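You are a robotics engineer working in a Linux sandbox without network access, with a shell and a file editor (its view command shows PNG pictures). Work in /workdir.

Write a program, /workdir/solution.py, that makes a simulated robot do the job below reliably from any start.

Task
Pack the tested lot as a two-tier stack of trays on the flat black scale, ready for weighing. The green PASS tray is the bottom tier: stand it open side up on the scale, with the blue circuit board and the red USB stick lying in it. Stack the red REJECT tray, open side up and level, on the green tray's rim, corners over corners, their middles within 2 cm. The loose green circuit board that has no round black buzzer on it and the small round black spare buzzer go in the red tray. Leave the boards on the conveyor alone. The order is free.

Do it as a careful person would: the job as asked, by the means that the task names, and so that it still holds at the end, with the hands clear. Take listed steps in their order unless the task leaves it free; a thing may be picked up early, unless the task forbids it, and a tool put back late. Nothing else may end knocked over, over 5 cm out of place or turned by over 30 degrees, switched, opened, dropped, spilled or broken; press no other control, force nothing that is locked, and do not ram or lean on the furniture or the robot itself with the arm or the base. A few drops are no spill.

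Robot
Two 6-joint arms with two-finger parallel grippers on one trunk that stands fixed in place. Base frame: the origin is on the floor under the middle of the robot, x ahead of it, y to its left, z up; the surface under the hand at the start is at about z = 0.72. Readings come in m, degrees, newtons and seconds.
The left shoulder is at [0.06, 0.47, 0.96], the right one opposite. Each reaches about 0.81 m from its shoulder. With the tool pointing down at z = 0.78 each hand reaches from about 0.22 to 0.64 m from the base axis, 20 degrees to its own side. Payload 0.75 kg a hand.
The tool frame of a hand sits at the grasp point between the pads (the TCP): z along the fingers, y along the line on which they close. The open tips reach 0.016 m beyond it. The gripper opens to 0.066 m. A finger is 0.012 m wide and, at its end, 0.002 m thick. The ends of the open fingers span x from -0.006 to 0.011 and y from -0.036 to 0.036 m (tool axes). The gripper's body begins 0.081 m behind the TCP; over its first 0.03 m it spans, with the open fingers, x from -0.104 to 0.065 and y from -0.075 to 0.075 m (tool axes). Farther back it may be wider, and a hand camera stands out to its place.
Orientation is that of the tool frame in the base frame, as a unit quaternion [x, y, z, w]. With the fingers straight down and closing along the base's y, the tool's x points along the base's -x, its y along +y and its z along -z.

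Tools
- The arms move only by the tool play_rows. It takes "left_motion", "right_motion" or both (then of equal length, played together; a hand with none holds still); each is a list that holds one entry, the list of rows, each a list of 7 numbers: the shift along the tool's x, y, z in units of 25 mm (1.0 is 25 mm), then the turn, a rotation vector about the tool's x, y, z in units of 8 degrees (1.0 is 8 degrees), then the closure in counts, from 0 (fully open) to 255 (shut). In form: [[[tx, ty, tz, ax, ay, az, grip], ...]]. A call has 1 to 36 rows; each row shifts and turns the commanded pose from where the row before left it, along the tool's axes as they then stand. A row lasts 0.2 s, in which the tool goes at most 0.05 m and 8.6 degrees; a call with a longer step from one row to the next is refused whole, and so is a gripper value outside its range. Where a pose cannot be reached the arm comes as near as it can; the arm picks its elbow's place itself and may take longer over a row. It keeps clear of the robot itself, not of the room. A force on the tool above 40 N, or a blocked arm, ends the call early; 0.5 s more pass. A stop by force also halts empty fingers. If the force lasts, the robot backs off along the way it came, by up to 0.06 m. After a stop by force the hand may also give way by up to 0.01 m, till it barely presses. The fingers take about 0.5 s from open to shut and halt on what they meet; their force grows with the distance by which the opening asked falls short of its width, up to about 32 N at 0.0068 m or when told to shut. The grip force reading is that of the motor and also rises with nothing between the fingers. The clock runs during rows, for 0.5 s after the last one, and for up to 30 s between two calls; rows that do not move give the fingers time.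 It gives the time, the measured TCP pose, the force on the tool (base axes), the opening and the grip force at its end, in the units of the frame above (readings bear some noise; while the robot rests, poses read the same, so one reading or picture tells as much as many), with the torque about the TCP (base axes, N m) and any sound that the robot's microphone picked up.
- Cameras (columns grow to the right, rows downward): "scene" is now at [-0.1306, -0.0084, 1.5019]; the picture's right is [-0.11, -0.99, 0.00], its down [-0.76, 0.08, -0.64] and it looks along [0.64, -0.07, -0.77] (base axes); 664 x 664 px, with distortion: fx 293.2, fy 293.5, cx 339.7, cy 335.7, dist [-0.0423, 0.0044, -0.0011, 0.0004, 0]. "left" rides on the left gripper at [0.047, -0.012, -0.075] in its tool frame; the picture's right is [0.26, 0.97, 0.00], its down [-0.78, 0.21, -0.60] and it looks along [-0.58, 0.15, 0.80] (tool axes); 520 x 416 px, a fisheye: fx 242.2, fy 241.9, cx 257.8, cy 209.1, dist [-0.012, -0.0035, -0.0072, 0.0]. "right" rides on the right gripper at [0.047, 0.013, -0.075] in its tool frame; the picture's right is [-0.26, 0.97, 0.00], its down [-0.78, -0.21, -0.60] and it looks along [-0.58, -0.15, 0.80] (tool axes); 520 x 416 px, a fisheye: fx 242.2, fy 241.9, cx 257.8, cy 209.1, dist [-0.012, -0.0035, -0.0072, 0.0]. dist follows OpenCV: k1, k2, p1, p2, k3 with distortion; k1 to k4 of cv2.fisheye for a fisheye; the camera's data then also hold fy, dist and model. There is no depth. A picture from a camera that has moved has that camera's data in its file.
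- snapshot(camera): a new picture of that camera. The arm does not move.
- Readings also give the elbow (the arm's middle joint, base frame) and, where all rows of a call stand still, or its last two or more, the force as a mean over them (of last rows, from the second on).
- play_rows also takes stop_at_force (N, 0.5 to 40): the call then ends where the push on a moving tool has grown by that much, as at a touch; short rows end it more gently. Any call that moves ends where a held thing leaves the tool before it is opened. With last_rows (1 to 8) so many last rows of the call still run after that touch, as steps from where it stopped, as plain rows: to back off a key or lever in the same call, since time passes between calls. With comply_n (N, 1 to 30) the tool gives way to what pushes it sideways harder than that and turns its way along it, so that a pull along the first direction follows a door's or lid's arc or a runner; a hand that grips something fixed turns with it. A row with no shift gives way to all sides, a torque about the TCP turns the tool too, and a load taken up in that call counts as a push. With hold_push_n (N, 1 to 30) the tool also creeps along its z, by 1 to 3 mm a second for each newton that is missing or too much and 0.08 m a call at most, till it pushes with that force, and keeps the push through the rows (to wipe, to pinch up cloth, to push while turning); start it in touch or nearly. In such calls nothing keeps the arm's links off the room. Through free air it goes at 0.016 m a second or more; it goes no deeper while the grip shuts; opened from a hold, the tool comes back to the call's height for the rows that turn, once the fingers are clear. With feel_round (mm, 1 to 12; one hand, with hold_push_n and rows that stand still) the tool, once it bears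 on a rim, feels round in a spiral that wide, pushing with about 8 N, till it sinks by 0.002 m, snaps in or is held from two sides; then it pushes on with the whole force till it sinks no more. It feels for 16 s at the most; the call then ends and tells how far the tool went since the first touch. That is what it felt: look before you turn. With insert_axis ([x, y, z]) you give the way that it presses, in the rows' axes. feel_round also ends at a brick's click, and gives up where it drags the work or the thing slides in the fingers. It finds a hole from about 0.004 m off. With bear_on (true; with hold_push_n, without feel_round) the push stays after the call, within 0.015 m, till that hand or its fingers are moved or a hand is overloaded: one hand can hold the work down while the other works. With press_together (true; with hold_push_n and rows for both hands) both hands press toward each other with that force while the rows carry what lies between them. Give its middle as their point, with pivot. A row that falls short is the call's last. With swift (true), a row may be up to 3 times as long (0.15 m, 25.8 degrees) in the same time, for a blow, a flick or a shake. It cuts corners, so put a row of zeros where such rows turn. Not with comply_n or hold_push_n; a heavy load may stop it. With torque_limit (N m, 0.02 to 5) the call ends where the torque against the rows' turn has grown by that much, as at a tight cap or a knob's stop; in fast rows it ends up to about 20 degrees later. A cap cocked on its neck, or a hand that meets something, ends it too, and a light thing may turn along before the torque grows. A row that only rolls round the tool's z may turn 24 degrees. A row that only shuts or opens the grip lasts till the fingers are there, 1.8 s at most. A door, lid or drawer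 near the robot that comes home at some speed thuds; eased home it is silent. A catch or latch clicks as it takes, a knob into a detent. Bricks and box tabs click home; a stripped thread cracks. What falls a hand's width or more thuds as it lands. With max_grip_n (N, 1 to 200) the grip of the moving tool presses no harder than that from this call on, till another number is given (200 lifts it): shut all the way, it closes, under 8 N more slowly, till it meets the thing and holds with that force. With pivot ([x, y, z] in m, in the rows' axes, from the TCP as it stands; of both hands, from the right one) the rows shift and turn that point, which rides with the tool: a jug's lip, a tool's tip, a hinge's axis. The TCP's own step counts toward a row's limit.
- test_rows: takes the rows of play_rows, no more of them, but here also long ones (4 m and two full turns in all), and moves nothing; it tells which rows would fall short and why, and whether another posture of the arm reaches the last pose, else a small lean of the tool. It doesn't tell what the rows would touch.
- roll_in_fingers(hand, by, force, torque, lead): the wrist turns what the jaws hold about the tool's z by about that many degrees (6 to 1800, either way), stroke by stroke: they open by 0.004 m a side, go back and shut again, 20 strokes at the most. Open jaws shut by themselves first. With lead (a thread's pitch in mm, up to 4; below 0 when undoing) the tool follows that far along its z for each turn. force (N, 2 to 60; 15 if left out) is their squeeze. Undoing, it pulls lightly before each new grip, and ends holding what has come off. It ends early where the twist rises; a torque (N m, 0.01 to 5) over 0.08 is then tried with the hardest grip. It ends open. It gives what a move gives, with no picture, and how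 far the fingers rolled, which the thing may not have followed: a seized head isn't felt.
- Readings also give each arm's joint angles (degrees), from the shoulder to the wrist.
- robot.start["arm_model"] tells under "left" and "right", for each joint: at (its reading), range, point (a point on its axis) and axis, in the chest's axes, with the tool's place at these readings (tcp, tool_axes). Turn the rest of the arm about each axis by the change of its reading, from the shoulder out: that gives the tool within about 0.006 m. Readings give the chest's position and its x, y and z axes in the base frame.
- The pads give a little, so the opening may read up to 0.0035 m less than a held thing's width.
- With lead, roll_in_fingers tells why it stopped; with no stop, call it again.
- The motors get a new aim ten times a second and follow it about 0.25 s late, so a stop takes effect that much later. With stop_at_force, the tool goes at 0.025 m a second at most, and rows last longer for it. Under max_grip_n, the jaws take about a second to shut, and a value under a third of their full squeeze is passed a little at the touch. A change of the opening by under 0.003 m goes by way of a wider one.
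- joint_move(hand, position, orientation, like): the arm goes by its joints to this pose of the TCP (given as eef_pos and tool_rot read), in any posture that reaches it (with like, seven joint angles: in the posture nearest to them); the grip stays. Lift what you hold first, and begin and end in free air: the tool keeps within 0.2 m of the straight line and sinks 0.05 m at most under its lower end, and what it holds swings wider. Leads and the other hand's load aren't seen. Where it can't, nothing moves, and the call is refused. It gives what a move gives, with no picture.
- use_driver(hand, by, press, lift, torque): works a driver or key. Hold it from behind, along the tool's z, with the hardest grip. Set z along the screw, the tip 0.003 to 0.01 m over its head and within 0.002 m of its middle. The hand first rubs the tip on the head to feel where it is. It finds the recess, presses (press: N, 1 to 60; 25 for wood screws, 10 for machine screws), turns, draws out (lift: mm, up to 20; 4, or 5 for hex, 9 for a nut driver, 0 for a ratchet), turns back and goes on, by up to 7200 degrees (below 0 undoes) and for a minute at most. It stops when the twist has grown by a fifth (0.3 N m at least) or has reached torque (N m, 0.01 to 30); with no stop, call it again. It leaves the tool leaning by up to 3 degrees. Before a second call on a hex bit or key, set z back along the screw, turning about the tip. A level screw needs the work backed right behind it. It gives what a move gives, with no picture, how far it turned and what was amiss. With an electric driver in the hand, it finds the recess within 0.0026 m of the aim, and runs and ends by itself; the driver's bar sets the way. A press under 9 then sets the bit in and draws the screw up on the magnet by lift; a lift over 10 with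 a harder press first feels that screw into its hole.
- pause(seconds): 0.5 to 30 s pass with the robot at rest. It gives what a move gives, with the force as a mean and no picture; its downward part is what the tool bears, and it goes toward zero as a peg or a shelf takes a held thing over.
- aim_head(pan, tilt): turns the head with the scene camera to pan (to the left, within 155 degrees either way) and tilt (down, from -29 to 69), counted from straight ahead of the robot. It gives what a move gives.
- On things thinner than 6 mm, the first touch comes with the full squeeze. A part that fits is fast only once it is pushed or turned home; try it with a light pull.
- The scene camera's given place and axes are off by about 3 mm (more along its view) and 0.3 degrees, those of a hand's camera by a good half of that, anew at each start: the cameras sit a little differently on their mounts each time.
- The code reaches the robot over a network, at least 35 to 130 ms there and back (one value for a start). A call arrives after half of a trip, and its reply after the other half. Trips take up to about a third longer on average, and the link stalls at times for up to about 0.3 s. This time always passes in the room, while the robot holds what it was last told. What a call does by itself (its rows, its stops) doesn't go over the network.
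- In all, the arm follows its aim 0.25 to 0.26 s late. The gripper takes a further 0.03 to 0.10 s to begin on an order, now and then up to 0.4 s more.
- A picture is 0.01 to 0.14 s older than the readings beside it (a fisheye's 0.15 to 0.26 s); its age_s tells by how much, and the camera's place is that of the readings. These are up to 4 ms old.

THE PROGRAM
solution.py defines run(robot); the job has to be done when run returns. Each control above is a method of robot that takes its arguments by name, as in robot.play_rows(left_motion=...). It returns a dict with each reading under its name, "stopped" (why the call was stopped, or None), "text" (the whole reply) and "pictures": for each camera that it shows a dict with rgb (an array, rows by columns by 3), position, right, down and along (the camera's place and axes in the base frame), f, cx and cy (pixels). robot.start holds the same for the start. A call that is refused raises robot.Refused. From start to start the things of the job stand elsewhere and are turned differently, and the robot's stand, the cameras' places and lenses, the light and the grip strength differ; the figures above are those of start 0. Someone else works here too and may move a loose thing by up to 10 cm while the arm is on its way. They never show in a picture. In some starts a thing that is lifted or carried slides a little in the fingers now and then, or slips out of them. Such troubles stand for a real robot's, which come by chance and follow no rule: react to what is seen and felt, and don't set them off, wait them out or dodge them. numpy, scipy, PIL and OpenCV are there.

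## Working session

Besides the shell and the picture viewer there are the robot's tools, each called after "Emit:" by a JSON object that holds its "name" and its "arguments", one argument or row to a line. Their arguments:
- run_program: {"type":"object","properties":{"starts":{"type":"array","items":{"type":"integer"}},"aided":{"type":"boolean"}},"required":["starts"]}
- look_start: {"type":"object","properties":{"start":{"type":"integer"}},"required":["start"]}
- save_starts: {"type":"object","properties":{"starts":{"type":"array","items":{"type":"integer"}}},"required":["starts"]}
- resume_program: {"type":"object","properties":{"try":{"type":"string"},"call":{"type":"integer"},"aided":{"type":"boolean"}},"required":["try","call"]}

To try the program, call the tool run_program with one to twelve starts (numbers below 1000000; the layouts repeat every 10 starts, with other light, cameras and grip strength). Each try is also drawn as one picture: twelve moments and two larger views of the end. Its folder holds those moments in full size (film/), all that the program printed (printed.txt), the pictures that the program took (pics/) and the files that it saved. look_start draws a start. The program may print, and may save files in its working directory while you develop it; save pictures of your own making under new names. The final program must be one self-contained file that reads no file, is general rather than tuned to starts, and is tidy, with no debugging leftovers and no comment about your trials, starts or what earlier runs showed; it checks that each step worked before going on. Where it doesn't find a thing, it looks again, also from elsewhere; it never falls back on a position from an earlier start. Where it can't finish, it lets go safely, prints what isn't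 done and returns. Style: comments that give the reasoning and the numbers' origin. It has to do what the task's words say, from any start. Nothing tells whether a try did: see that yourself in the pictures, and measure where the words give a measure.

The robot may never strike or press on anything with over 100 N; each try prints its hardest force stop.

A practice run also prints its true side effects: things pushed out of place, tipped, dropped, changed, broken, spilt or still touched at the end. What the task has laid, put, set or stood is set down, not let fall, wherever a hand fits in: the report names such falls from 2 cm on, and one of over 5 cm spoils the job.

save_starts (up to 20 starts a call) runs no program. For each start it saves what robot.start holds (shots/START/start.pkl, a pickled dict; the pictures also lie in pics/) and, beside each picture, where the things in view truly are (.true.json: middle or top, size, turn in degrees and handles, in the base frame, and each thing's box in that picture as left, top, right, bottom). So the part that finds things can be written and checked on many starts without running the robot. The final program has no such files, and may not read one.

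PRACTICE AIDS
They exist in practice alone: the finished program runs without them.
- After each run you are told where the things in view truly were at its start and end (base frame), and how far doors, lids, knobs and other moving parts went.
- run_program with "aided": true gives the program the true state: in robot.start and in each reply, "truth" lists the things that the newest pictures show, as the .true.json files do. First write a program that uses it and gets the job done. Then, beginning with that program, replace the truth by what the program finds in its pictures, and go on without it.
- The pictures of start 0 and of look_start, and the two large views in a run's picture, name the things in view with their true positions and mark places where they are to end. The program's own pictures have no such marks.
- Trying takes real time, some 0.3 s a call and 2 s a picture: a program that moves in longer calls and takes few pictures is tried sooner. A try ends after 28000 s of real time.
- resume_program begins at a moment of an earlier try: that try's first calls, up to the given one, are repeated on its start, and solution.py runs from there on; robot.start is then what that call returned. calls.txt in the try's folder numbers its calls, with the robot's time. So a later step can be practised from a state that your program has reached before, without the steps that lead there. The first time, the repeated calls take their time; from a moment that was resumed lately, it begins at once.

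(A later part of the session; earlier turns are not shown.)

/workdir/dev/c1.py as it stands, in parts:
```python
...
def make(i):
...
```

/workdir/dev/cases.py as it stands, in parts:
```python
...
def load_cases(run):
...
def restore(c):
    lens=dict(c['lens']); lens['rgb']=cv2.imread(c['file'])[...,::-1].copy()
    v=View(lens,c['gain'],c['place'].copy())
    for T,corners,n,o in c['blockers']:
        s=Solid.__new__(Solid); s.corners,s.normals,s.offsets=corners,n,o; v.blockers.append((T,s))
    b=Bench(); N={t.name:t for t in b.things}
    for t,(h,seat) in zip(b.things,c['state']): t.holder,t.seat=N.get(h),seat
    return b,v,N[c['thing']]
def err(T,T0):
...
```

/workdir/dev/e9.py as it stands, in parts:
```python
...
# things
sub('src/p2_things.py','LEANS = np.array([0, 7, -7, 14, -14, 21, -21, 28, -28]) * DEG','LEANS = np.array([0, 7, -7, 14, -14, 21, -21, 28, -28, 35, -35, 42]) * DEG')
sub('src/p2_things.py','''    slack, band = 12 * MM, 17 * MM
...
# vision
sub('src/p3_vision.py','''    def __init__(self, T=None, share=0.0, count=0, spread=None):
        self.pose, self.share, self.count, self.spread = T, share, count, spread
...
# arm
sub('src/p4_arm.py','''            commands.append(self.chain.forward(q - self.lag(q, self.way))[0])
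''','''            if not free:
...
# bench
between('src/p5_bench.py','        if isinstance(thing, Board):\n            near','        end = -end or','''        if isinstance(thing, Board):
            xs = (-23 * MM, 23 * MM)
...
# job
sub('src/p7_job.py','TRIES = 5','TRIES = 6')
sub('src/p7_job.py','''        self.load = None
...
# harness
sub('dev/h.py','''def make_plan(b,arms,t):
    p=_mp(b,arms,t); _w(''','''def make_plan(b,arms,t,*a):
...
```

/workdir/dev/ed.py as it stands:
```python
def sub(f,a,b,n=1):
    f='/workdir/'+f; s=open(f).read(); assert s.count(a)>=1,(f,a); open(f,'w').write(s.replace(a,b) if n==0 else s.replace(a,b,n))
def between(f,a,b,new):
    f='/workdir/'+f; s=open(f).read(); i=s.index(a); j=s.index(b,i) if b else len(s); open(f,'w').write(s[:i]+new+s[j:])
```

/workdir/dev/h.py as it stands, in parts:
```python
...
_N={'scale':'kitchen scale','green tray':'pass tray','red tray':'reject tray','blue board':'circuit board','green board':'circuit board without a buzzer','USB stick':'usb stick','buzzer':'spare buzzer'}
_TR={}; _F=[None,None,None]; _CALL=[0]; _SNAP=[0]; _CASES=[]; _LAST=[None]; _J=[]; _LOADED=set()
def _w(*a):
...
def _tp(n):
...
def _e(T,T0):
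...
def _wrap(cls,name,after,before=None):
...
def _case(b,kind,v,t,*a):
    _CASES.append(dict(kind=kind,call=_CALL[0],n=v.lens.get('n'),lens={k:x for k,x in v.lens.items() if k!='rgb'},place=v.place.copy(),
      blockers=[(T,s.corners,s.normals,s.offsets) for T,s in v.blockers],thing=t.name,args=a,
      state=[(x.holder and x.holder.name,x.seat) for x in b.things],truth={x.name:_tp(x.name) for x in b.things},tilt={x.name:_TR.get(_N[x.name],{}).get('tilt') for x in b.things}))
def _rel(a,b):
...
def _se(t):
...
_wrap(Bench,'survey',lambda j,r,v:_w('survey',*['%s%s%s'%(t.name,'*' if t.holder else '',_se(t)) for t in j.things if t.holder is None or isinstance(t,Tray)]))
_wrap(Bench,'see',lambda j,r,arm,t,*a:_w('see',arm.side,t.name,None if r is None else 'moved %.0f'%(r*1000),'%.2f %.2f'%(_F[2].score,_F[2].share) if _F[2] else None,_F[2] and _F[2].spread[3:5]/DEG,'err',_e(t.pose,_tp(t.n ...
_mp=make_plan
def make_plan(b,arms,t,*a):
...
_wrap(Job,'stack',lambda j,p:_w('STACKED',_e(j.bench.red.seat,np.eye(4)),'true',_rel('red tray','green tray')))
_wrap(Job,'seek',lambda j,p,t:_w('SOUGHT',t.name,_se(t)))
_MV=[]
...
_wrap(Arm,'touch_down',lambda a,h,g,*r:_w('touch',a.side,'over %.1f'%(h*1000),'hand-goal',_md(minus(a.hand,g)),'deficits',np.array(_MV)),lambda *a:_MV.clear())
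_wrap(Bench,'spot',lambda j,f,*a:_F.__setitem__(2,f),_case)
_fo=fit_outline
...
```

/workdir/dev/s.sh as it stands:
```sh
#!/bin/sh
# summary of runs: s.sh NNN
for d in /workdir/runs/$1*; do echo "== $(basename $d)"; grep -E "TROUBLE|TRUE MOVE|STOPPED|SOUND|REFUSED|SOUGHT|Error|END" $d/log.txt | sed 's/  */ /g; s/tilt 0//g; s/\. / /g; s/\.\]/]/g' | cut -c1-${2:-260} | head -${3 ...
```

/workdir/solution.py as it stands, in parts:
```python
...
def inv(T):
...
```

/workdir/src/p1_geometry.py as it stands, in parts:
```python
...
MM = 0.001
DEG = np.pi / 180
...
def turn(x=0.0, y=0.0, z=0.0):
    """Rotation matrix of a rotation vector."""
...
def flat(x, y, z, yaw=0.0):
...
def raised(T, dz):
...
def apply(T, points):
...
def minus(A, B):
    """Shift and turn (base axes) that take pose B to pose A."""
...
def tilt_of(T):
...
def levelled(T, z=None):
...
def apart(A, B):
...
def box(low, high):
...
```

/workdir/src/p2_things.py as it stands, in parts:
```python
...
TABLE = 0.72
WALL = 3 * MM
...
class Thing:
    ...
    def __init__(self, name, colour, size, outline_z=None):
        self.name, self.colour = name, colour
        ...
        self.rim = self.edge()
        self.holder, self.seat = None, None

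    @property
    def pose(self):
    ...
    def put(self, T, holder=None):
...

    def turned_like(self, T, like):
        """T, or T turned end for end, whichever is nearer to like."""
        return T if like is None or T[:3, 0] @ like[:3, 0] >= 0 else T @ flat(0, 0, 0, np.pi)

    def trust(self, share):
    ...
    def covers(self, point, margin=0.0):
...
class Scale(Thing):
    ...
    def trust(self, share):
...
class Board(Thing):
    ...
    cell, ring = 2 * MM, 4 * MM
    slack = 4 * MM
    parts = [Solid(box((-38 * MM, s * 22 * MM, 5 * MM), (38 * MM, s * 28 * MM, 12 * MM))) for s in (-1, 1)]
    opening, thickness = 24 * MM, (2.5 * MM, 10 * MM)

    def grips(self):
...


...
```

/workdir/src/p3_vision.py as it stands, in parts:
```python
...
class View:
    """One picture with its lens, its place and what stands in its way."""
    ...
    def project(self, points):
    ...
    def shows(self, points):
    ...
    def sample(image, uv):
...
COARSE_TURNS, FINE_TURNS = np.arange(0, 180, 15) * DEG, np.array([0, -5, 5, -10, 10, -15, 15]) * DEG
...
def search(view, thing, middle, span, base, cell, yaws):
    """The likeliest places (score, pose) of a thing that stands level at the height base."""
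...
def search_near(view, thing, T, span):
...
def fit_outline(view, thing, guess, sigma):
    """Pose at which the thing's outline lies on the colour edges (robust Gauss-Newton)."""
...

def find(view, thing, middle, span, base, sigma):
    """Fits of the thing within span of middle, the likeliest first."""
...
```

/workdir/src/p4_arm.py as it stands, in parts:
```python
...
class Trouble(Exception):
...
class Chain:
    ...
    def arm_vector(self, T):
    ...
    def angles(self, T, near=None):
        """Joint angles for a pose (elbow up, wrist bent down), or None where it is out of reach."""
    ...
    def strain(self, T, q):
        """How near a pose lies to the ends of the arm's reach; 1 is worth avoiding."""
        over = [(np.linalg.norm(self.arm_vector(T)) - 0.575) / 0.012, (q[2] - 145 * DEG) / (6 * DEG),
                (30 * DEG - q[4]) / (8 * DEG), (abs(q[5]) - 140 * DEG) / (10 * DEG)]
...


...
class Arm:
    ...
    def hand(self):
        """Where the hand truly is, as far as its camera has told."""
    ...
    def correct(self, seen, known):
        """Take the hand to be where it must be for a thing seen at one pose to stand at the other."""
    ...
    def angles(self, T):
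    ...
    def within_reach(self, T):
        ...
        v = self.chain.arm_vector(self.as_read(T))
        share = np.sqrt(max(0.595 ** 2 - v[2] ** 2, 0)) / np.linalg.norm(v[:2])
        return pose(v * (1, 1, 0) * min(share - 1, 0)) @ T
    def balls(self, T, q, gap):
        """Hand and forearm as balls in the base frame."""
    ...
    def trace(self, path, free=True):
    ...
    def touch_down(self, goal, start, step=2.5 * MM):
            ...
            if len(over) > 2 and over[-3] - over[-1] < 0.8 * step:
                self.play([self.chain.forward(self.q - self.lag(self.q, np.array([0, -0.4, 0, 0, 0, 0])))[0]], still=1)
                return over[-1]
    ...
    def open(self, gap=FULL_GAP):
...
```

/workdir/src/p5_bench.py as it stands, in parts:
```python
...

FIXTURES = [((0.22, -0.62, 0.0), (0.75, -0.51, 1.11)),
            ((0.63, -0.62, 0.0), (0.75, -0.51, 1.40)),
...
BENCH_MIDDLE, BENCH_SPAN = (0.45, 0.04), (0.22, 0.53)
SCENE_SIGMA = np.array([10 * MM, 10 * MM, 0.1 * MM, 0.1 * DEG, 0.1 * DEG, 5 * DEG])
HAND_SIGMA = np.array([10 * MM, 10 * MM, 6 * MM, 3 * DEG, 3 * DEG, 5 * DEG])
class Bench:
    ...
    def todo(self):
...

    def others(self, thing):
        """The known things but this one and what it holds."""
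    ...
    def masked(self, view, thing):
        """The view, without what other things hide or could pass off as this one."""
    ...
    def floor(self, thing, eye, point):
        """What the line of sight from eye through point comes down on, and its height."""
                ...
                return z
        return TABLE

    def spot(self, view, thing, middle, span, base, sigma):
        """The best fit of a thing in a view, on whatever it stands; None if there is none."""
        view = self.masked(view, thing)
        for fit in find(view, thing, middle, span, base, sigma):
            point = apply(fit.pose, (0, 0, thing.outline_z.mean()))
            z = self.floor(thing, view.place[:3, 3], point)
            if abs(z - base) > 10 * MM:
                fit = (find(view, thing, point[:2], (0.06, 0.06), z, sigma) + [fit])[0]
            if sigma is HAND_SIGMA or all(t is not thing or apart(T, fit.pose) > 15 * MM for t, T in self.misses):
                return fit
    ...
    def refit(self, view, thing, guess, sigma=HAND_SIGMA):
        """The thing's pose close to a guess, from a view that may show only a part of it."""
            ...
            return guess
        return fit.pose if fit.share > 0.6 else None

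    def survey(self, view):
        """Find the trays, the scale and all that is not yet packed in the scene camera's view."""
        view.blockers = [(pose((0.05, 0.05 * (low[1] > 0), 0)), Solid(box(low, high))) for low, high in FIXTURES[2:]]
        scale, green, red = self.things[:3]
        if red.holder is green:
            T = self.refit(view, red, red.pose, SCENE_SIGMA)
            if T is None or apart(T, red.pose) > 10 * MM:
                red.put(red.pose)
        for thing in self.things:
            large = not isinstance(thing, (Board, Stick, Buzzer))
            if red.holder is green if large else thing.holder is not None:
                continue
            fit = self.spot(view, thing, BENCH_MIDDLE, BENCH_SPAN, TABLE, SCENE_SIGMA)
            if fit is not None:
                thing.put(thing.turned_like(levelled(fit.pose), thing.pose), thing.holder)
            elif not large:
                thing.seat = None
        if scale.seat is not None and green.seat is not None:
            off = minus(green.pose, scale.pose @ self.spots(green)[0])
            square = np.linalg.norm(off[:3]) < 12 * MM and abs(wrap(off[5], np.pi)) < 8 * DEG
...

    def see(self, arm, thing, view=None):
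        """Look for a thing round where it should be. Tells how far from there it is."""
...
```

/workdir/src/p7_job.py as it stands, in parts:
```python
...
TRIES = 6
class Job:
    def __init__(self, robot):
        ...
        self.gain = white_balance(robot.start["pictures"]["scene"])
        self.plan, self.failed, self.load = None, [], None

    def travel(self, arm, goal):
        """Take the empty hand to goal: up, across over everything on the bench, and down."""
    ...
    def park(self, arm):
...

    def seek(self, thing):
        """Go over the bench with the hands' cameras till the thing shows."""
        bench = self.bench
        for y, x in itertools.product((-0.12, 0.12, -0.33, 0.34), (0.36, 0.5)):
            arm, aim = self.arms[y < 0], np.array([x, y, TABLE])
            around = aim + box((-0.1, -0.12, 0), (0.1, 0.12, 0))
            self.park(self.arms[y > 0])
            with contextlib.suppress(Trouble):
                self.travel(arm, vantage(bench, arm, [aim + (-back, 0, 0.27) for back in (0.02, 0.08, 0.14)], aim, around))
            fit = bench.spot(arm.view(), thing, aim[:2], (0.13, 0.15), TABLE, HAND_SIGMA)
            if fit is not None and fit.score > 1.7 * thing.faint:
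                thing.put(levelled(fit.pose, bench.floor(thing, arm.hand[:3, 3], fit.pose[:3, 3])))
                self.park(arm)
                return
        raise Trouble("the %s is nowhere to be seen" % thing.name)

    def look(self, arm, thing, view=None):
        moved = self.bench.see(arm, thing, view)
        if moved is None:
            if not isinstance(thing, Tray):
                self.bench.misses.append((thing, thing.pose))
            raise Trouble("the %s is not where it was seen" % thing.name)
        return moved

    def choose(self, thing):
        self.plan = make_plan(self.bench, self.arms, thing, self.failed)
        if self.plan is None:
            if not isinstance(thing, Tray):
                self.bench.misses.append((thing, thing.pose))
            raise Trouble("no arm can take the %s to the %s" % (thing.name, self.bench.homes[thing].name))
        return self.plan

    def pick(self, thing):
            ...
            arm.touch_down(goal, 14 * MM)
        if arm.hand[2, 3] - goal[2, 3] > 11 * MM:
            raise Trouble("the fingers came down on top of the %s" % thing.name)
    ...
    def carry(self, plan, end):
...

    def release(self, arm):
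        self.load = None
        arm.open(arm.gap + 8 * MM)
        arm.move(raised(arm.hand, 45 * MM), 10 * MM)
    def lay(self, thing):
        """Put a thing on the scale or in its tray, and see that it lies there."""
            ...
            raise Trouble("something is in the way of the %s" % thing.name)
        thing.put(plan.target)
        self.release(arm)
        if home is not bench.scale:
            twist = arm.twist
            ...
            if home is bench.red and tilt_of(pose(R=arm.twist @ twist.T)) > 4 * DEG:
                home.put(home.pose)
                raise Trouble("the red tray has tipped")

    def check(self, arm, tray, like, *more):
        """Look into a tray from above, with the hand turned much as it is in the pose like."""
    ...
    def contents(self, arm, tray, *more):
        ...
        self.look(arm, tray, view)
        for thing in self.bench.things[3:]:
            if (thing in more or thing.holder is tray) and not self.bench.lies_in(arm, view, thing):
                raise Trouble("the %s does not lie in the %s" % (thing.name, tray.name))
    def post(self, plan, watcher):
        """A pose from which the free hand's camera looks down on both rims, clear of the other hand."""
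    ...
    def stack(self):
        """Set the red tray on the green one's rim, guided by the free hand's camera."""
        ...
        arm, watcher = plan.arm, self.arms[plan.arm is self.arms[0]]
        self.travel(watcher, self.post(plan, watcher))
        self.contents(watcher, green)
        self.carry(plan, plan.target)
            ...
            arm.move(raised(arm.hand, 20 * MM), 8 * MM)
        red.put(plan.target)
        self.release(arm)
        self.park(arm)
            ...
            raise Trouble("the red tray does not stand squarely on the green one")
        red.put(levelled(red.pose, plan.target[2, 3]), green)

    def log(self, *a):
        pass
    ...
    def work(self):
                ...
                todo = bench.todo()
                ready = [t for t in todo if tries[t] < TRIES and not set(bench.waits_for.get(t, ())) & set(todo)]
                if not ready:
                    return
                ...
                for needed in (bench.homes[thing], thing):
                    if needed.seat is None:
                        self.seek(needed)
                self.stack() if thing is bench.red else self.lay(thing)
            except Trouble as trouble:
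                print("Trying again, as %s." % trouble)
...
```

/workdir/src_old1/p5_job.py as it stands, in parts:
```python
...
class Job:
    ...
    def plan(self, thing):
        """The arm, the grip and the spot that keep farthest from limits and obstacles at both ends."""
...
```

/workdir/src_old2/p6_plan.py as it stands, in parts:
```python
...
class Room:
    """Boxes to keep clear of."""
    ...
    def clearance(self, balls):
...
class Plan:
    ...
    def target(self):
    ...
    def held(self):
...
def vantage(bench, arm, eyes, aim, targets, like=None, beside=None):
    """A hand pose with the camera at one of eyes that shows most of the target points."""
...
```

```bash
cd /workdir && ls runs/011_start56 && ./dev/s.sh 011 200 8; cat dev/lib.py; cat dev/reg.py; cat dev/t2.py
```

```text
calls.txt
cases.pkl
film
film.png
log.txt
pics
printed.txt
solution.py
== 011_start42
[221] STOPPED stopped in row 3 (left hand): the force on the tool passed its limit at 40 N (the readings are from after the stop); the commanded pose is now the measured one
[221] TROUBLE stopped in row 3 (left hand): the force on the tool passed its limit at 40 N (the readings are from after the stop); the commanded pose is now the measured one
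[279] END cpu 145 t 627.7 | buzzer [47.4 34.8 4 21 ]  | green tray [ 11 -4 18 -90]  | USB stick [42 0 4 88]  | blue board [-22 -1 4 -0]  | red tray [ 2 1 35 -1]  | green board [-16 -2.3 4 0 ] 
== 011_start43
[56] STOPPED stopped in row 9 (left hand): the held thing left the tool; the commanded pose is now the measured one
[56] TROUBLE stopped in row 9 (left hand): the held thing left the tool; the commanded pose is now the measured one
[67] TROUBLE the left arm did not get where it was sent
[247] END cpu 144 t 546.5 | buzzer [46.5 26.2 4 77 ]  | green tray [ 15 -5 18 -89]  | USB stick [-45.3 -14.2 4 -90 ]  | blue board [18 -2.3 4 0 ]  | red tray [-0 -1 35 0]  | green board [-14 -1.8 4 0 
== 011_start50
[227] END cpu 104 t 471.1 | buzzer [45.9 25.4 4 50 ]  | green tray [ 7 4 18 -88]  | USB stick [42.6 17.5 4 88 ]  | blue board [-21 0.7 4 -1 ]  | red tray [-0.9 2 35 0 ]  | green board [-14.1 -1.5 4 0 
== 011_start51
[231] END cpu 124 t 490.5 | buzzer [ 48.9 -25.3 4 72 ]  | green tray [11 -6 18 88]  | USB stick [44.1 -2.5 4 89 ]  | blue board [-22 0.2 4 1 ]  | red tray [ 3 -0.9 35 0 ]  | green board [-10 -0.3 4 0 
== 011_start52
[165] STOPPED stopped in row 11 (right hand): the held thing left the tool; the commanded pose is now the measured one
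[165] TROUBLE stopped in row 11 (right hand): the held thing left the tool; the commanded pose is now the measured one
[174] TRUE MOVE spare buzzer [ 0 -19 0] 
[244] END cpu 134 t 543.4 | buzzer [66 38 4 23]  | green tray [ 16 -3 18 -90]  | USB stick [ 42 -8 4 -90]  | blue board [-20 0 4 -1]  | red tray [ 0 0 35 0]  | green board [-1 2 4 -1] 
== 011_start53
[55] TROUBLE the left arm did not get where it was sent
[211] TROUBLE the fingers came down on top of the green board
[254] END cpu 143 t 571.3 | buzzer [41.4 33.7 4 76 ]  | green tray [ 8 -4 18 89]  | USB stick [-39.3 14.3 4 -89 ]  | blue board [22 -0.6 4 0 ]  | red tray [ 3.1 -2.9 35 0 ]  | green board [-22 -0.4 4 
== 011_start54
[205] END cpu 97 t 432.4 | buzzer [ 51 26 4 -59]  | green tray [ 11 -4 18 -90]  | USB stick [42 3 4 89]  | blue board [-23 0 4 -1]  | red tray [ 1 1 35 0]  | green board [-6 2 4 -1] 
== 011_start55
[144] STOPPED stopped in row 6 (left hand): the force on the tool passed its limit at 40 N (the readings are from after the stop); the commanded pose is now the measured one
[144] TROUBLE stopped in row 6 (left hand): the force on the tool passed its limit at 40 N (the readings are from after the stop); the commanded pose is now the measured one
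[253] END cpu 148 t 525.0 | buzzer [ 50.5 -27.1 4 87 ]  | green tray [14 3 18 89]  | USB stick [ 41.1 -5.3 4 -89 ]  | blue board [-22 1.6 4 1 ]  | red tray [-0 1 35 0]  | green board [-7 -0.1 4 0 ] 
== 011_start56
[82] TRUE MOVE usb stick [ 0 -70 0] 
[240] STOPPED stopped in row 35 (left hand): the held thing left the tool; the commanded pose is now the measured one
[240] TROUBLE stopped in row 35 (left hand): the held thing left the tool; the commanded pose is now the measured one
[263] TROUBLE the green board is nowhere to be seen
[284] TROUBLE the green board is nowhere to be seen
[305] TROUBLE the green board is nowhere to be seen
[326] TROUBLE the green board is nowhere to be seen
[347] TROUBLE the green board is nowhere to be seen
== 011_start57
[195] TRUE MOVE circuit board without a buzzer [67 64 0] 
[199] TROUBLE the green board is not where it was seen
[213] TROUBLE the green board is not where it was seen
[234] SOUGHT green board [ 9 10 0 -1]
[271] END cpu 147 t 604.3 | buzzer [ 52 -26 4 -61]  | green tray [13 1 18 89]  | USB stick [-44.1 4.2 4 -90 ]  | blue board [18 -1.7 4 0 ]  | red tray [ 1 -1 35 1]  | green board [-12 -4 4 0] 
== 011_start58
[55] TRUE MOVE pass tray [48 42 0] 
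[239] END cpu 119 t 501.8 | buzzer [ 50.5 -27.1 4 -8 ]  | green tray [ 5 -4 18 89]  | USB stick [-41.9 -3.7 4 -84 ]  | blue board [17 -2.7 4 0 ]  | red tray [ 3 0.1 35 0 ]  | green board [-12 -0.2 4 -
== 011_start59
[54] TRUE MOVE pass tray [ 18 -24 0] 
[214] STOPPED stopped in row 24 (left hand): the held thing left the tool; the commanded pose is now the measured one
[214] TROUBLE stopped in row 24 (left hand): the held thing left the tool; the commanded pose is now the measured one
[257] END cpu 130 t 542.2 | buzzer [49.5 29.9 4 89 ]  | green tray [ 9 -3 18 89]  | USB stick [ 42 2.7 4 -88 ]  | blue board [-22 1.6 4 0 ]  | red tray [-1 -0 35 0]  | green board [-12 -0.2 4 0 ] 
import glob,pickle,json,os,sys
for f in sorted(glob.glob('/workdir/src/p*.py')): exec(compile(open(f).read(),f,'exec'))
np.set_printoptions(precision=1,suppress=True,linewidth=190)
def readT(r,side): return pose(r[side+'_eef_pos'],Rotation.from_quat(r[side+'_tool_rot']).as_matrix())
def true_pose(t):
    yaw=t['yaw']+(90 if t['size'][1]>t['size'][0] else 0)
    return flat(t['centre'][0],t['centre'][1],t['foot_top_z'][0],yaw*DEG)
def truths(i):
    d={}
    for c in ['scene','left','right']:
        for t in json.load(open(f'/workdir/shots/{i}/pics/000_{c}.true.json'))['things']:
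            if 'size' in t and 'centre' in t: d[t['name']]=t
    return d
def mmdeg(d): return np.r_[d[:3]*1000,d[3:]/DEG]
def draw(view,fits,fx=2):
    im=cv2.resize(view.lens['rgb'][...,::-1].copy(),None,fx=fx,fy=fx,interpolation=cv2.INTER_CUBIC)
    for f in fits:
        if f.pose is None: continue
        p,found,good,r=f.debug
        for a,b,g in zip(view.project(apply(f.pose,p)),found,good):
            cv2.circle(im,tuple(np.round((a+.5)*fx-.5).astype(int)),1,(0,255,255) if g else (255,0,255),-1)
    return im
def ray(view,uv):
    from scipy.optimize import least_squares
    f=lambda a: view.project(apply(view.place,[[a[0],a[1],1.0]]))[0]-uv
    a=least_squares(f,[0,0.]).x; d=view.place[:3,:3]@np.r_[a,1]; return view.place[:3,3],d/np.linalg.norm(d)
def hit(view,uv,axis,val):
    o,d=ray(view,np.array(uv,float)); return o+d*(val-o[axis])/d[axis]
def load(s,run='005'): return pickle.load(open(f'/workdir/runs/{run}_start{s}/log.pkl','rb'))
# regression over recorded spot cases: reg.py <run globs>
from cases import *
from multiprocessing import Pool
def one(c):
    b,v,t=restore(c); b.misses=[]; a=list(c['args']); a[3]=SCENE_SIGMA if c['cam']=='scene' else HAND_SIGMA
    f=b.spot(v,t,*a); T0=c['truth'][t.name]
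    return (c['run'],c['call'],c['cam'],t.name,None if f is None else (f.score,f.share),None if f is None else err(f.pose,T0),T0 is not None)
if __name__=='__main__':
    C=[]; seen=set()
    for g in sys.argv[1:]:
        for d in sorted(glob.glob('/workdir/runs/'+g+'*')):
            if not os.path.exists(d+'/cases.pkl'): continue
            for c in load_cases(os.path.basename(d)):
                if c['kind']!='spot': continue
                T0=c['truth'][c['thing']]; key=(d,c['thing'],None if T0 is None else tuple(T0[:3,3].round(2)),tuple(x[0] for x in c['state'] if x[0]==c['thing']))
                if c['cam']=='scene' and key in seen: continue
                if c['cam']=='scene': seen.add(key)
                C.append(c)
    with Pool(2) as p: Rr=p.map(one,C,4)
    st={}
    for r in Rr:
        if not r[6]: continue
        if r[4] is None or np.linalg.norm(r[5][:3])>28 or (abs(r[5][3])>9 and r[3]!='buzzer'): print('BAD',*r[:4],r[4] and np.round(r[4],2).tolist(),r[5])
        else: st.setdefault((r[2]=='scene',r[3]),[]).append(r[4])
    for k in sorted(st):
        a=np.array(st[k]); print('scene' if k[0] else 'hand',k[1],len(a),'score min %.2f med %.2f share min %.2f med %.2f'%(a[:,0].min(),np.median(a[:,0]),a[:,1].min(),np.median(a[:,1])))
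import re,glob,sys,numpy as np
np.set_printoptions(precision=1,suppress=True,linewidth=200)
O={}
for f in sorted(glob.glob('/workdir/runs/%s_*/log.txt'%sys.argv[1])):
    L=open(f).read().split('\n'); what=None; st=[]
    for l in L:
        m=re.search(r'PLAN (.*?) (left|right)',l)
        if m: what=m[1]; ph='pick'
        if 'picked' in l: ph='lay'
        m=re.search(r'over (\S+) hand-goal \[(.*?)\]',l)
        if m:
            v=[float(x) for x in m[2].split()]; O.setdefault((what,ph),[]).append([float(m[1]),v[2]-float(m[1]),np.hypot(v[0],v[1])]); t=True
        m=re.search(r'stack off \[(.*?)\]',l)
        if m and 'touch' in prev: st.append('(%s)'%','.join('%.0f'%float(x) for x in m[1].split()[:3]))
        if 'STACKED' in l: print(f.split('/')[-2][-7:],*st,re.sub(' +',' ',l.split('true')[1]))
        if 'refit' not in l: prev=l
for k,v in O.items():
    v=np.array(v); print(k,len(v),'over',np.percentile(v[:,0],[0,50,100]),'relax',np.percentile(v[:,1],[0,50,100]),'xy',np.percentile(v[:,2],[50,100]))
```

View /workdir/start0/pics/000_scene.png

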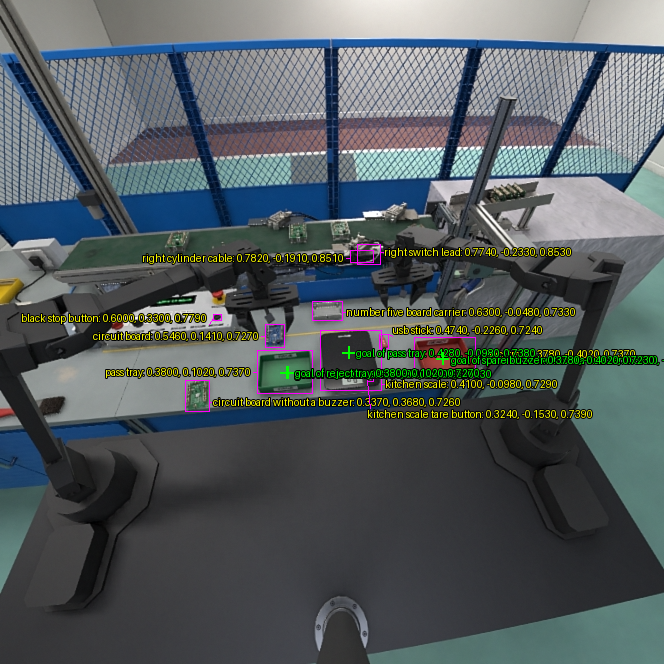

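```bash
cd /workdir && cp -r src src_old3 && cd dev && python3 t2.py 011 && grep -h -A3 "^\[[0-9]*\] touch" ../runs/011_start56/log.txt ../runs/011_start53/log.txt | grep -B2 "stack off" | sed 's/  */ /g' | cut -c1-190 | grep -v refit | head -40
```

```text
start42 (4,4,2) (0,-1,0)  [ 2. 2. 35. -1.] tilt 0
start43 (-0,0,-0)  [ 1. -1. 35. 0.] tilt 0
start50 (1,2,-0)  [-0.9 2. 35. 0. ] tilt 0
start51 (1,4,5) (-1,-3,0)  [ 3. -0.9 35. 0. ] tilt 0
start52 (0,0,2)  [ 0. 0. 35. 0.] tilt 0
start53 (1,2,2)  [ 3.1 -2.9 35. 0. ] tilt 0
start54 (2,1,0)  [ 1. 1. 35. 0.] tilt 0
start55 (0,0,0)  [-0. 1. 35. 0.] tilt 0
start56 (-0,1,4) (-3,-3,3) (8,9,3) (-1,-1,1)  [-1. 1. 35. 0.] tilt 0
start57 (0,1,-1)  [ 1. -1. 35. 1.] tilt 0
start58 (-1,2,1)  [ 2. 1. 35. 0.] tilt 0
start59 (-0,0,-0)  [-1. -0. 35. 0.] tilt 0
('buzzer', 'pick') 12 over [-4.7  2.1 11. ] relax [-2.5  0.2  2.4] xy [1.6 5.6]
('buzzer', 'lay') 12 over [-5.5 -0.7  2.3] relax [0.  0.4 0.8] xy [2.6 6.4]
('green tray', 'lay') 12 over [-6.9  0.6  2.7] relax [0.  0.4 2.4] xy [1.9 2.7]
('USB stick', 'pick') 12 over [ 1.4  4.7 10.6] relax [0.  0.2 1.6] xy [1.4 4.9]
('USB stick', 'lay') 12 over [-3.3  0.2  5.7] relax [-0.1  0.4  3.5] xy [2.3 5.3]
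('blue board', 'pick') 13 over [-0.3  4.3  5.7] relax [-1.3  0.4  1.3] xy [2.4 3.6]
('blue board', 'lay') 13 over [-3.2  1.   5.4] relax [-0.2  0.3  2.7] xy [2. 6.]
('red tray', 'lay') 17 over [-1.4  0.2  1.4] relax [-1.9  0.3  5. ] xy [1.3 8.5]
('green board', 'pick') 15 over [ 0.5  2.  10.7] relax [-0.1  0.4  1.2] xy [2.2 6.2]
('green board', 'lay') 12 over [-4.8  0.2  3.9] relax [-0.3  0.5  3.9] xy [1.8 4.8]
[188] touch right over 1.4 hand-goal [ 0.7 1.1 4.8 -0. 0.3 0.2] deficits [-0.3 -1.1 0.6 0.2 1.8 3.7]
[189] stack off [-0.1 0.9 4.2 -0.2 0.2 0.3] true [0. 1. 3. 1. 0.] 1
[195] touch right over 0.4 hand-goal [-1.5 -1.8 3.3 -0.4 0.7 0.3] deficits [-3.7 -1.9 0.1 2.1]
[196] stack off [-2.8 -3.4 3. -0.4 0.8 0.1] true [-1. -2. 2. 1. 0.] 1
[207] touch right over -1.4 hand-goal [ 5.4 6.5 1.3 1.2 -1.2 -0. ] deficits [-0.3 2.3 3.8 4. 4.7 3.8 3.2 5.2 6.9]
[208] stack off [ 8.2 9.3 2.9 1.7 -1.2 -0. ] true [ 7. 9. -2. 0. 0.] 3
[215] touch right over 0.9 hand-goal [-1. -0.2 1. -0. 0.2 -0.4] deficits [ 8. 0.8 -1.6 -0. 0.9]
[216] stack off [-0.7 -0.6 1.4 -0.4 0.2 -0.2] true [-2. -1. 0. 0. 0.] 1
--
[186] touch right over 0.7 hand-goal [ 1.6 2.3 3.4 0.2 -0.2 0.2] deficits [2.1 1.7 2.1 1.7 1.7 3. 4.7]
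[187] stack off [ 1.1 2.1 1.5 -0. -0. 0.2] true [3. 3. 3. 0. 0.] 0
```

```bash
cd /workdir/dev && cat > e1.py <<'EOF'
from ed import *
# --- things
sub('src/p2_things.py',"self.holder, self.seat = None, None\n","self.holder, self.seat, self.astray = None, None, False\n")
sub('src/p2_things.py',"    slack = 4 * MM\n    parts","    slack, faint = 4 * MM, 0.08\n    parts")
# --- vision
between('src/p3_vision.py',"def find(view",None,'''LOOSE_SIGMA = np.array([10 * MM, 10 * MM, 12 * MM, 10 * DEG, 10 * DEG, 8 * DEG])


def propped(view, thing, T):
    """Poses that look much like the level pose T, of a thing that lies or leans on others."""
    sight = view.place[:3, 3] - T[:3, 3]
    poses = [(T, 17 * MM), (T, 35 * MM)]
    for tilt, axis in itertools.product(np.array([10, -10, 22, -22, 35, -35]) * DEG, np.eye(3)[:2]):
        U = T @ pose(R=turn(*axis * tilt))
        poses.append((U, T[2, 3] - apply(U, thing.corners)[:, 2].min()))
    return [pose(sight * lift / sight[2]) @ U for U, lift in poses]


def find(view, thing, middle, span, base, sigma):
    """Fits of the thing within span of middle, the likeliest first."""
    known = [] if thing.seat is None else [thing.pose if thing.astray else levelled(thing.pose, base)]
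    peaks = search(view, thing, np.array(middle), np.array(span), base, 2 * thing.cell, COARSE_TURNS)
    fits = []
    for guess in known + [T @ flat(0, 0, 0, yaw) for score, T in peaks if score > 0.03 for yaw in (0, np.pi / 2)]:
        score, near = search_near(view, thing, levelled(guess, base), 10 * thing.cell)
        tries = [fit_outline(view, thing, T, sigma) for T in (near, guess)]
        if thing.astray and isinstance(thing, (Tray, Board)) and score > thing.faint:
            tries += [fit_outline(view, thing, T, LOOSE_SIGMA) for T in propped(view, thing, near)]
        fit = max(tries, key=lambda fit: fit.count * fit.share)
        fit.score = score * thing.trust(fit.share)
        if fit.score > thing.faint and fit.share > 0.45:
            fits.append(fit)
    return sorted(fits, key=lambda fit: -fit.score * (1 + 0.5 * any(apart(fit.pose, K) < 25 * MM for K in known)))
''')
# --- arm
sub('src/p4_arm.py',"- 0.575) / 0.012","- 0.570) / 0.008")
sub('src/p4_arm.py',"0.595 ** 2","0.585 ** 2")
sub('src/p4_arm.py',"[0, -0.4, 0, 0, 0, 0]","[0, -0.15, 0, 0, 0, 0]")
# --- bench
sub('src/p5_bench.py',"FIXTURES = [((0.22,","FIXTURES = [((-0.2, -0.7, 0.0), (0.18, 0.7, 0.855)),\n            ((0.22,")
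sub('src/p5_bench.py',"FIXTURES[2:]","FIXTURES[3:]")
sub('src/p5_bench.py',"all(t is not thing or apart(T, fit.pose) > 15 * MM for t, T in self.misses)","sum(t is thing and apart(T, fit.pose) < 15 * MM for t, T in self.misses) < 2")
sub('src/p5_bench.py',"fit.pose if fit.share > 0.6 else None","fit.pose if fit.share > (0.6 if isinstance(thing, Tray) else 0.45) else None")
sub('src/p5_bench.py','''        return TABLE

''','''        return TABLE

    def floors(self, thing, point):
        """The heights at which a thing may have come to lie near a point."""
        return {self.floor(thing, p + (0, 0, 1), p) for p in point + box((-0.06, -0.06, 0), (0.06, 0.06, 0))[::2].tolist() * np.array([[[0]], [[1]]]).repeat(1, 0).reshape(2, 1, 1)[:, 0]}

''') if False else None
sub('src/p5_bench.py','''        return TABLE

''','''        return TABLE

    def floors(self, thing, point):
        """The heights at which a thing may have come to lie near a point."""
        near = point + np.array(list(itertools.product((-0.07, 0, 0.07), (-0.07, 0, 0.07), [0])))
        return {self.floor(thing, p + (0, 0, 1), p) for p in near}

''')
between('src/p5_bench.py',"        if red.holder is green:\n","        if scale.seat is not None",'''        if red.holder is green:
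            T = self.refit(view, red, red.pose, SCENE_SIGMA)
            if T is None or apart(T, red.pose) > 10 * MM:
                red.lose()
        for thing in self.things:
            large = isinstance(thing, (Scale, Tray))
            covered = red.holder is green or red.astray or thing is scale and green.astray
            if thing.astray or (covered if large else thing.holder is not None):
                continue
            fit = self.spot(view, thing, BENCH_MIDDLE, BENCH_SPAN, TABLE, SCENE_SIGMA)
            if fit is not None:
                thing.put(thing.turned_like(levelled(fit.pose), thing.pose), thing.holder)
            elif thing.seat is not None and not large:
                thing.lose()
''')
sub('src/p5_bench.py',"if scale.seat is not None and green.seat is not None:","if scale.seat is not None and green.seat is not None and not green.astray:")
sub('src/p2_things.py','''    def turned_like(self, T, like):
        """T, or''','''    def lose(self, T=None):
        """Note that the thing lies somewhere near its last pose, or near T, perhaps on a slant."""
        self.put(self.pose if T is None else T)
        self.astray = True

    def turned_like(self, T, like):
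        """T, or''')
between('src/p5_bench.py',"    def see(self",None,'''    def sight(self, view, thing, middle):
        """The best fit of a thing round a point in a hand's view; None if there is none."""
        bases = self.floors(thing, middle) if thing.astray or thing.seat is None else [middle[2]]
        fits = [self.spot(view, thing, middle[:2], (0.13, 0.13), base, HAND_SIGMA) for base in bases]
        return max(filter(None, fits), key=lambda fit: fit.score, default=None)

    def see(self, arm, thing, view=None):
        """Look for a thing round where it should be. Tells whether it is there."""
        view, before = view or arm.view(), thing.pose
        fit = self.sight(view, thing, before[:3, 3])
        if fit is None:
            return False
        T = thing.turned_like(fit.pose, before)
        level = tilt_of(T) < (4 if thing.astray else 9) * DEG
        sure = fit.share > 0.85 and fit.spread[3:5].max() < 1.4 * DEG
        if isinstance(thing, Tray) and level and sure and not thing.astray:
            known = levelled(T, self.floor(thing, view.place[:3, 3], apply(T, (0, 0, thing.outline_z.mean()))))
            if apart(T, before) < 25 * MM and abs(minus(T, before)[5]) < 9 * DEG:
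                known = levelled(before, known[2, 3])
            arm.correct(T, known)
            view.place, T = arm.hand @ arm.mount, known
        elif level:
            T = levelled(T)
        thing.put(T, thing.holder)
        return True

    def lies_in(self, arm, view, thing):
        """Whether the view shows the thing down in its tray; it is noted either way."""
        home, packed = self.homes[thing], thing.holder is not None
        thing.put(thing.pose, home)
        if self.see(arm, thing, view):
            corners = apply(thing.seat, thing.corners)
            inside = (np.abs(corners) < home.size * (0.5, 0.5, 1) + (4 * MM, 4 * MM, 0)).all()
        else:
            inside = packed and self.masked(view, thing).shows(apply(thing.pose, thing.corners)).mean() < 0.6
        if inside:
            thing.seat, thing.astray = levelled(thing.seat, WALL), False
        else:
            thing.lose()
        return inside
''')
# --- job
between('src/p7_job.py',"    def seek(self","    def choose(self",'''    def seek(self, thing):
        """Look for a thing with the hands' cameras: where it last was, then all over the bench."""
        bench, home = self.bench, self.bench.homes.get(thing)
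        aims = [] if thing.seat is None else [thing.pose[:3, 3]]
        for aim in aims + [np.array([x, y, TABLE]) for y in (-0.12, 0.12, -0.33, 0.34) for x in (0.36, 0.5)]:
            other, arm = self.arms if aim[1] < 0 else self.arms[::-1]
            around = aim + box((-0.1, -0.12, 0), (0.1, 0.12, 0))
            self.park(other)
            with contextlib.suppress(Trouble):
                self.travel(arm, vantage(bench, arm, [aim + (-back, 0, 0.25) for back in (0.02, 0.08, 0.14)], aim, around))
            fit = bench.sight(arm.view(), thing, aim)
            if fit is not None and fit.score > 1.7 * thing.faint:
                break
        else:
            thing.seat, thing.astray = None, False
            raise Trouble("the %s is nowhere to be seen" % thing.name)
        slanting = thing.astray and tilt_of(fit.pose) > 6 * DEG
        T = fit.pose if slanting else levelled(fit.pose, bench.floor(thing, arm.hand[:3, 3], fit.pose[:3, 3]))
        thing.put(thing.turned_like(T, thing.pose))
        if not isinstance(thing, (Scale, Tray)) and home.seat is not None and home.covers(T[:3, 3]):
            with contextlib.suppress(Trouble):
                self.check(arm, home, arm.hand, thing)
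        self.park(arm)

    def look(self, arm, thing, view=None):
        if not self.bench.see(arm, thing, view):
            if not isinstance(thing, Tray):
                self.bench.misses.append((thing, thing.pose))
            raise Trouble("the %s is not where it was seen" % thing.name)

''')
sub('src/p7_job.py',"goal[2, 3] > 11 * MM","goal[2, 3] > 16 * MM")
sub('src/p7_job.py','''    def release(self, arm):
        self.load = None
''','''    def release(self, arm):
        self.load = None
''')
sub('src/p7_job.py',"        thing.put(plan.target)\n        self.release(arm)","        thing.put(plan.target)\n        thing.astray = False\n        self.release(arm)")
sub('src/p7_job.py',"                home.put(home.pose)\n","                home.lose()\n")
sub('src/p7_job.py','''        for thing in self.bench.things[3:]:
            if (thing''','''        for thing in self.bench.things[3:] if not tray.astray else ():
            if (thing''')
sub('src/p7_job.py','''        self.travel(watcher, self.post(plan, watcher))
''','''        if apart(plan.held, green.pose) < 0.2:
            self.carry(plan, pose((0, 0.2 * np.sign(arm.chain.shoulder[1]), 0)) @ plan.target)
        self.travel(watcher, self.post(plan, watcher))
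''')
sub('src/p7_job.py',"        red.put(plan.target)\n        self.release(arm)","        red.lose(plan.target)\n        self.release(arm)")
sub('src/p7_job.py',"        red.put(levelled(red.pose, plan.target[2, 3]), green)\n","        red.put(levelled(red.pose, plan.target[2, 3]), green)\n        red.astray = False\n")
sub('src/p7_job.py','''        self.load = None
        for arm in self.arms:
            if arm.grip == 255:''','''        if plan is not None:
            point = plan.held[:3, 3]
            plan.thing.lose(levelled(plan.held, self.bench.floor(plan.thing, point + (0, 0, 1), point)))
        self.load = None
        for arm in self.arms:
            if arm.grip == 255:''')
sub('src/p7_job.py','''                    if needed.seat is None:
                        self.seek(needed)
                self.stack() if thing is bench.red else self.lay(thing)
''','''                    if needed.seat is None or needed.astray:
                        self.seek(needed)
                if thing in bench.todo():
                    self.stack() if thing is bench.red else self.lay(thing)
''')
EOF
python3 e1.py && cd .. && ./mk.sh dev && sed -n '/def floors/,/def spot/p' src/p5_bench.py
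```

```text
    def floors(self, thing, point):
        """The heights at which a thing may have come to lie near a point."""
        near = point + np.array(list(itertools.product((-0.07, 0, 0.07), (-0.07, 0, 0.07), [0])))
        return {self.floor(thing, p + (0, 0, 1), p) for p in near}

    def spot(self, view, thing, middle, span, base, sigma):
```

```bash
cd /workdir/dev && cat > e2.py <<'EOF'
from ed import *
sub('src/p5_bench.py',"(-0.07, 0, 0.07), (-0.07, 0, 0.07)","(-0.09, 0, 0.09), (-0.09, 0, 0.09)")
sub('src/p5_bench.py',"if abs(z - base) > 10 * MM:","if abs(z - base) > 10 * MM and not thing.astray:")
sub('src/p7_job.py',"if apart(plan.held, green.pose) < 0.2:","if apart(plan.held, green.pose) < 0.14:")
sub('src/p7_job.py',"@ plan.target)\n        self.travel(watcher","@ plan.target)\n            red.put(levelled(plan.held, TABLE))\n        self.travel(watcher")
sub('src/p7_job.py',"                ready = [t for t in todo if tries[t] < TRIES and not set(bench.waits_for.get(t, ())) & set(todo)]\n","                ready = [t for t in todo if tries[t] < TRIES and bench.ready(t)]\n")
sub('src/p5_bench.py','''    def others(self''','''    def ready(self, thing):
        return not self.homes[thing].astray and not set(self.waits_for.get(thing, ())) & set(self.todo())

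    def others(self''')
sub('dev/h.py',"None if r is None else 'moved %.0f'%(r*1000)","r,'ASTRAY'*t.astray")
sub('dev/h.py',"_wrap(Bench,'spot',lambda j,f,*a:_F.__setitem__(2,f),_case)","_wrap(Bench,'spot',lambda j,f,*a:0,_case)\n_wrap(Bench,'sight',lambda j,f,*a:_F.__setitem__(2,f))")
sub('dev/h.py',"for x in b.things],truth","for x in b.things],astray=[x.astray for x in b.things],truth")
sub('dev/h.py',"_w('SOUGHT',t.name,_se(t))","_w('SOUGHT',t.name,t.holder and t.holder.name,_e(t.pose,_tp(t.name)),'true tilt',_TR.get(_N[t.name],{}).get('tilt'),'z',_TR.get(_N[t.name],{}).get('foot_top_z'))")
sub('dev/cases.py',"    return b,v,N","    for t,a in zip(b.things,c.get('astray',[])): t.astray=a\n    return b,v,N")
EOF
python3 e2.py
cat > drop.py <<'EOF'

# ======== dev: injected drops ========
_carry=Job.carry; _DROP={}
def _dcarry(self,plan,end):
    if _DROP.get('job') is not self:
        _DROP.clear(); _DROP['job']=self; _DROP['rng']=np.random.default_rng(int(abs(self.robot.start['pictures']['scene']['f'])*1000))
    rng=_DROP['rng']
    if plan.thing.name not in _DROP:
        _DROP[plan.thing.name]=1
        path=way(self.bench,plan,plan.held,end,plan.arm.q)
        want=rng.uniform(0.0,0.19)
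        k=next((i for i,T in enumerate(path) if i>2 and apart(T@inv(plan.grip),end)<want),len(path)-1)
        plan.arm.trace(path[:k+1]); plan.arm.open(plan.arm.gap+0.012); plan.arm.open(0)
        if plan.arm.gap<plan.thing.thickness[0]: raise Trouble('INJECTED %s %.0f mm before its place'%(plan.thing.name,apart(plan.held,end)*1000))
    return _carry(self,plan,end)
Job.carry=_dcarry
EOF
cd .. && cat > mk.sh <<'EOF'
#!/bin/sh
cd /workdir
case "$1" in dev) cat src/p*.py dev/h.py > solution.py;; drop) cat src/p*.py dev/h.py dev/drop.py > solution.py;; *) cat src/p*.py > solution.py;; esac; python3 -m py_compile solution.py
EOF
./mk.sh drop && cd dev && sed -i 's/        except Trouble as e: out+=.*/        finally: pass/' c1.py && python3 c1.py
```

```text
0 | bbr c5 l-28 r-117>-45 | gtr c1 l14 r68>56 | Usr c9 l7 r30>48 | bbl c7 l21 r54>-44 | rtr c1 l-0 r25>-141 w[ -1. -78.] eye[ 0. 72.]| gbl c8 l-35 r13>125  12.5s
1 | bbr c2 l-14 r-11>-12 | gtl c0 l-0 r20>43 | Usr c7 l-14 r-68>-116 | bbl c3 l7 r35>-48 | rtr c1 l7 r48>55 w[ -1. -78.] eye[ 0. 72.]| gbl c1 l-7 r49>133  22.7s
2 | bbr c5 l-28 r-86>-42 | gtl c0 l-0 r49>56 | Usr c7 l14 r-69>-141 | bbl c4 l14 r-94>-38 | rtr c1 l-0 r25>-135 w[ -1. -78.] eye[ 0. 72.]| gbl c14 l21 r98>-40  18.5s
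3 | bbr c3 l14 r21>127 | gtl c0 l-0 r21>50 | Usr c6 l-7 r-29>51 | bbl c3 l-0 r-83>-36 | rtr c0 l-0 r44>53 w[  1. -78.] eye[ 0. 72.]| gbl c0 l-0 r-38>-36  12.7s
4 | bbr c3 l14 r41>111 | gtl c1 l7 r46>55 | Usr c6 l-7 r-135>-129 | bbl c6 l14 r133>-45 | rtr c0 l-0 r14>44 w[  1. -78.] eye[ 0. 72.]| gbl c2 l14 r-125>-43  9.8s
5 | bbr c2 l-14 r-21>-23 | gtr c1 l-0 r-121>-34 | Usr c6 l-0 r57>48 | bbl c4 l14 r46>-37 | rtr c0 l-7 r8>38 w[  3. -78.] eye[ 0. 72.]| gbl c3 l-21 r46>139  26.9s
6 | bbr c2 l-14 r-84>-69 | gtl c0 l-0 r-37>-35 | Usr c6 l7 r27>58 | bbl c8 l28 r108>-80 | rtr c1 l-0 r21>50 w[  1. -78.] eye[ 0. 72.]| gbl c1 l-0 r-87>-41  17.5s
7 | bbr c2 l-14 r-24>-27 | gtl c2 l-14 r-23>-112 | Usr c6 l-0 r55>46 | bbl c5 l21 r67>-40 | rtr c1 l-0 r32>-138 w[ -1. -78.] eye[ 0. 72.]| gbl c6 l-28 r42>138  18.3s
8 | bbr c3 l-14 r-125>-22 | gtl c0 l-0 r56>52 | Usr c6 l-0 r18>47 | bbl c4 l7 r67>-37 | rtr c1 l-7 r29>-128 w[ -3. -78.] eye[ 0. 72.]| gbl c6 l14 r37>-38  17.1s
9 | bbr c3 l-0 r-43>-69 | gtl c0 l-0 r12>50 | Usr c6 l7 r30>57 | bbl c20 l7 r-14>-41 | rtr c0 l-0 r18>50 w[  1. -78.] eye[ 0. 72.]| gbl c0 l-0 r-65>-35  18.6s
```

```bash
cd /workdir/dev && cat > c2.py <<'EOF'
from c1 import *
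from multiprocessing import Pool
def one(i):
    j=make(i); b=j.bench; out=''
    for t,h in b.homes.items():
        p=make_plan(b,j.arms,t); a=p.arm; room=Room(x for x in b.others(None) if x is not t); o=[]
        for T,gap in ((t.pose@p.grip,t.opening),(p.target@p.grip,t.thickness[1]+.004)):
            q=a.angles(T); o.append('%.0f/%.0f'%(1000*max(np.linalg.norm(a.chain.arm_vector(raised(T,z))) for z in (0,.08)),1000*room.clearance(a.balls(T,q,gap))))
        if p.cost>4: out+='| %s%s c%.0f l%.0f x%.0f %s '%(t.name[0]+t.name.split()[-1][0],a.side[0],p.cost,np.arcsin(-p.grip[2,0])/DEG,apply(p.grip,(0,0,.016))[0]*1000,' '.join(o))
        t.put(h.pose@p.spot,h)
    return '%d %s'%(i,out)
if __name__=='__main__':
    with Pool(2) as P: print('\n'.join(P.map(one,range(10))))
EOF
python3 c2.py
```

```text
0 | bbr c5 l-28 x-1 519/23 316/13 | Usr c9 l7 x1 461/6 485/3 | bbl c7 l21 x-9 530/42 581/8 | gbl c8 l-35 x11 417/16 570/10 
1 | Usr c7 l-14 x-1 432/39 571/3 
2 | bbr c5 l-28 x-1 561/27 302/13 | Usr c7 l14 x-1 523/13 497/3 | gbl c14 l21 x-9 287/85 588/14 
3 | Usr c6 l-7 x1 384/27 568/3 
4 | Usr c6 l-7 x1 509/17 520/3 | bbl c6 l14 x-8 556/39 580/8 
5 | Usr c6 l-0 x1 460/34 458/3 
6 | Usr c6 l7 x1 455/39 574/3 | bbl c8 l28 x9 559/10 461/8 
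7 | Usr c6 l-0 x1 509/18 439/3 | bbl c5 l21 x9 504/55 568/8 | gbl c6 l-28 x-11 307/84 577/12 
8 | Usr c6 l-0 x-1 447/64 522/3 | gbl c6 l14 x-8 365/42 585/14 
9 | Usr c6 l7 x-1 503/13 536/3 | bbl c20 l7 x-4 574/-6 531/8 
```

```bash
cd /workdir/dev && cat > crop.py <<'EOF'
from cases import *
ims=[]
for run in ['011_start59','011_start52']:
    C=load_cases(run)
    for name in ['blue board','green board']:
        c=[c for c in C if c['thing']==name and c['kind']=='spot' and c['cam']!='scene'][0]
        b,v,t=restore(c); T=c['truth'][name]; f=b.spot(v,t,*c['args'][:3],HAND_SIGMA); T=f.pose
        xs,ys=np.meshgrid(np.linspace(-.055,.055,440),np.linspace(.04,-.04,320)); P=np.stack([xs,ys,0*xs+.005],-1)
        ims.append(View.sample(v.lens['rgb'],v.project(apply(T,P)))[...,::-1])
cv2.imwrite('/workdir/v/a.png',np.vstack([np.hstack(ims[:2]),np.hstack(ims[2:])]))
EOF
python3 crop.py
```

```text
(no output)
```

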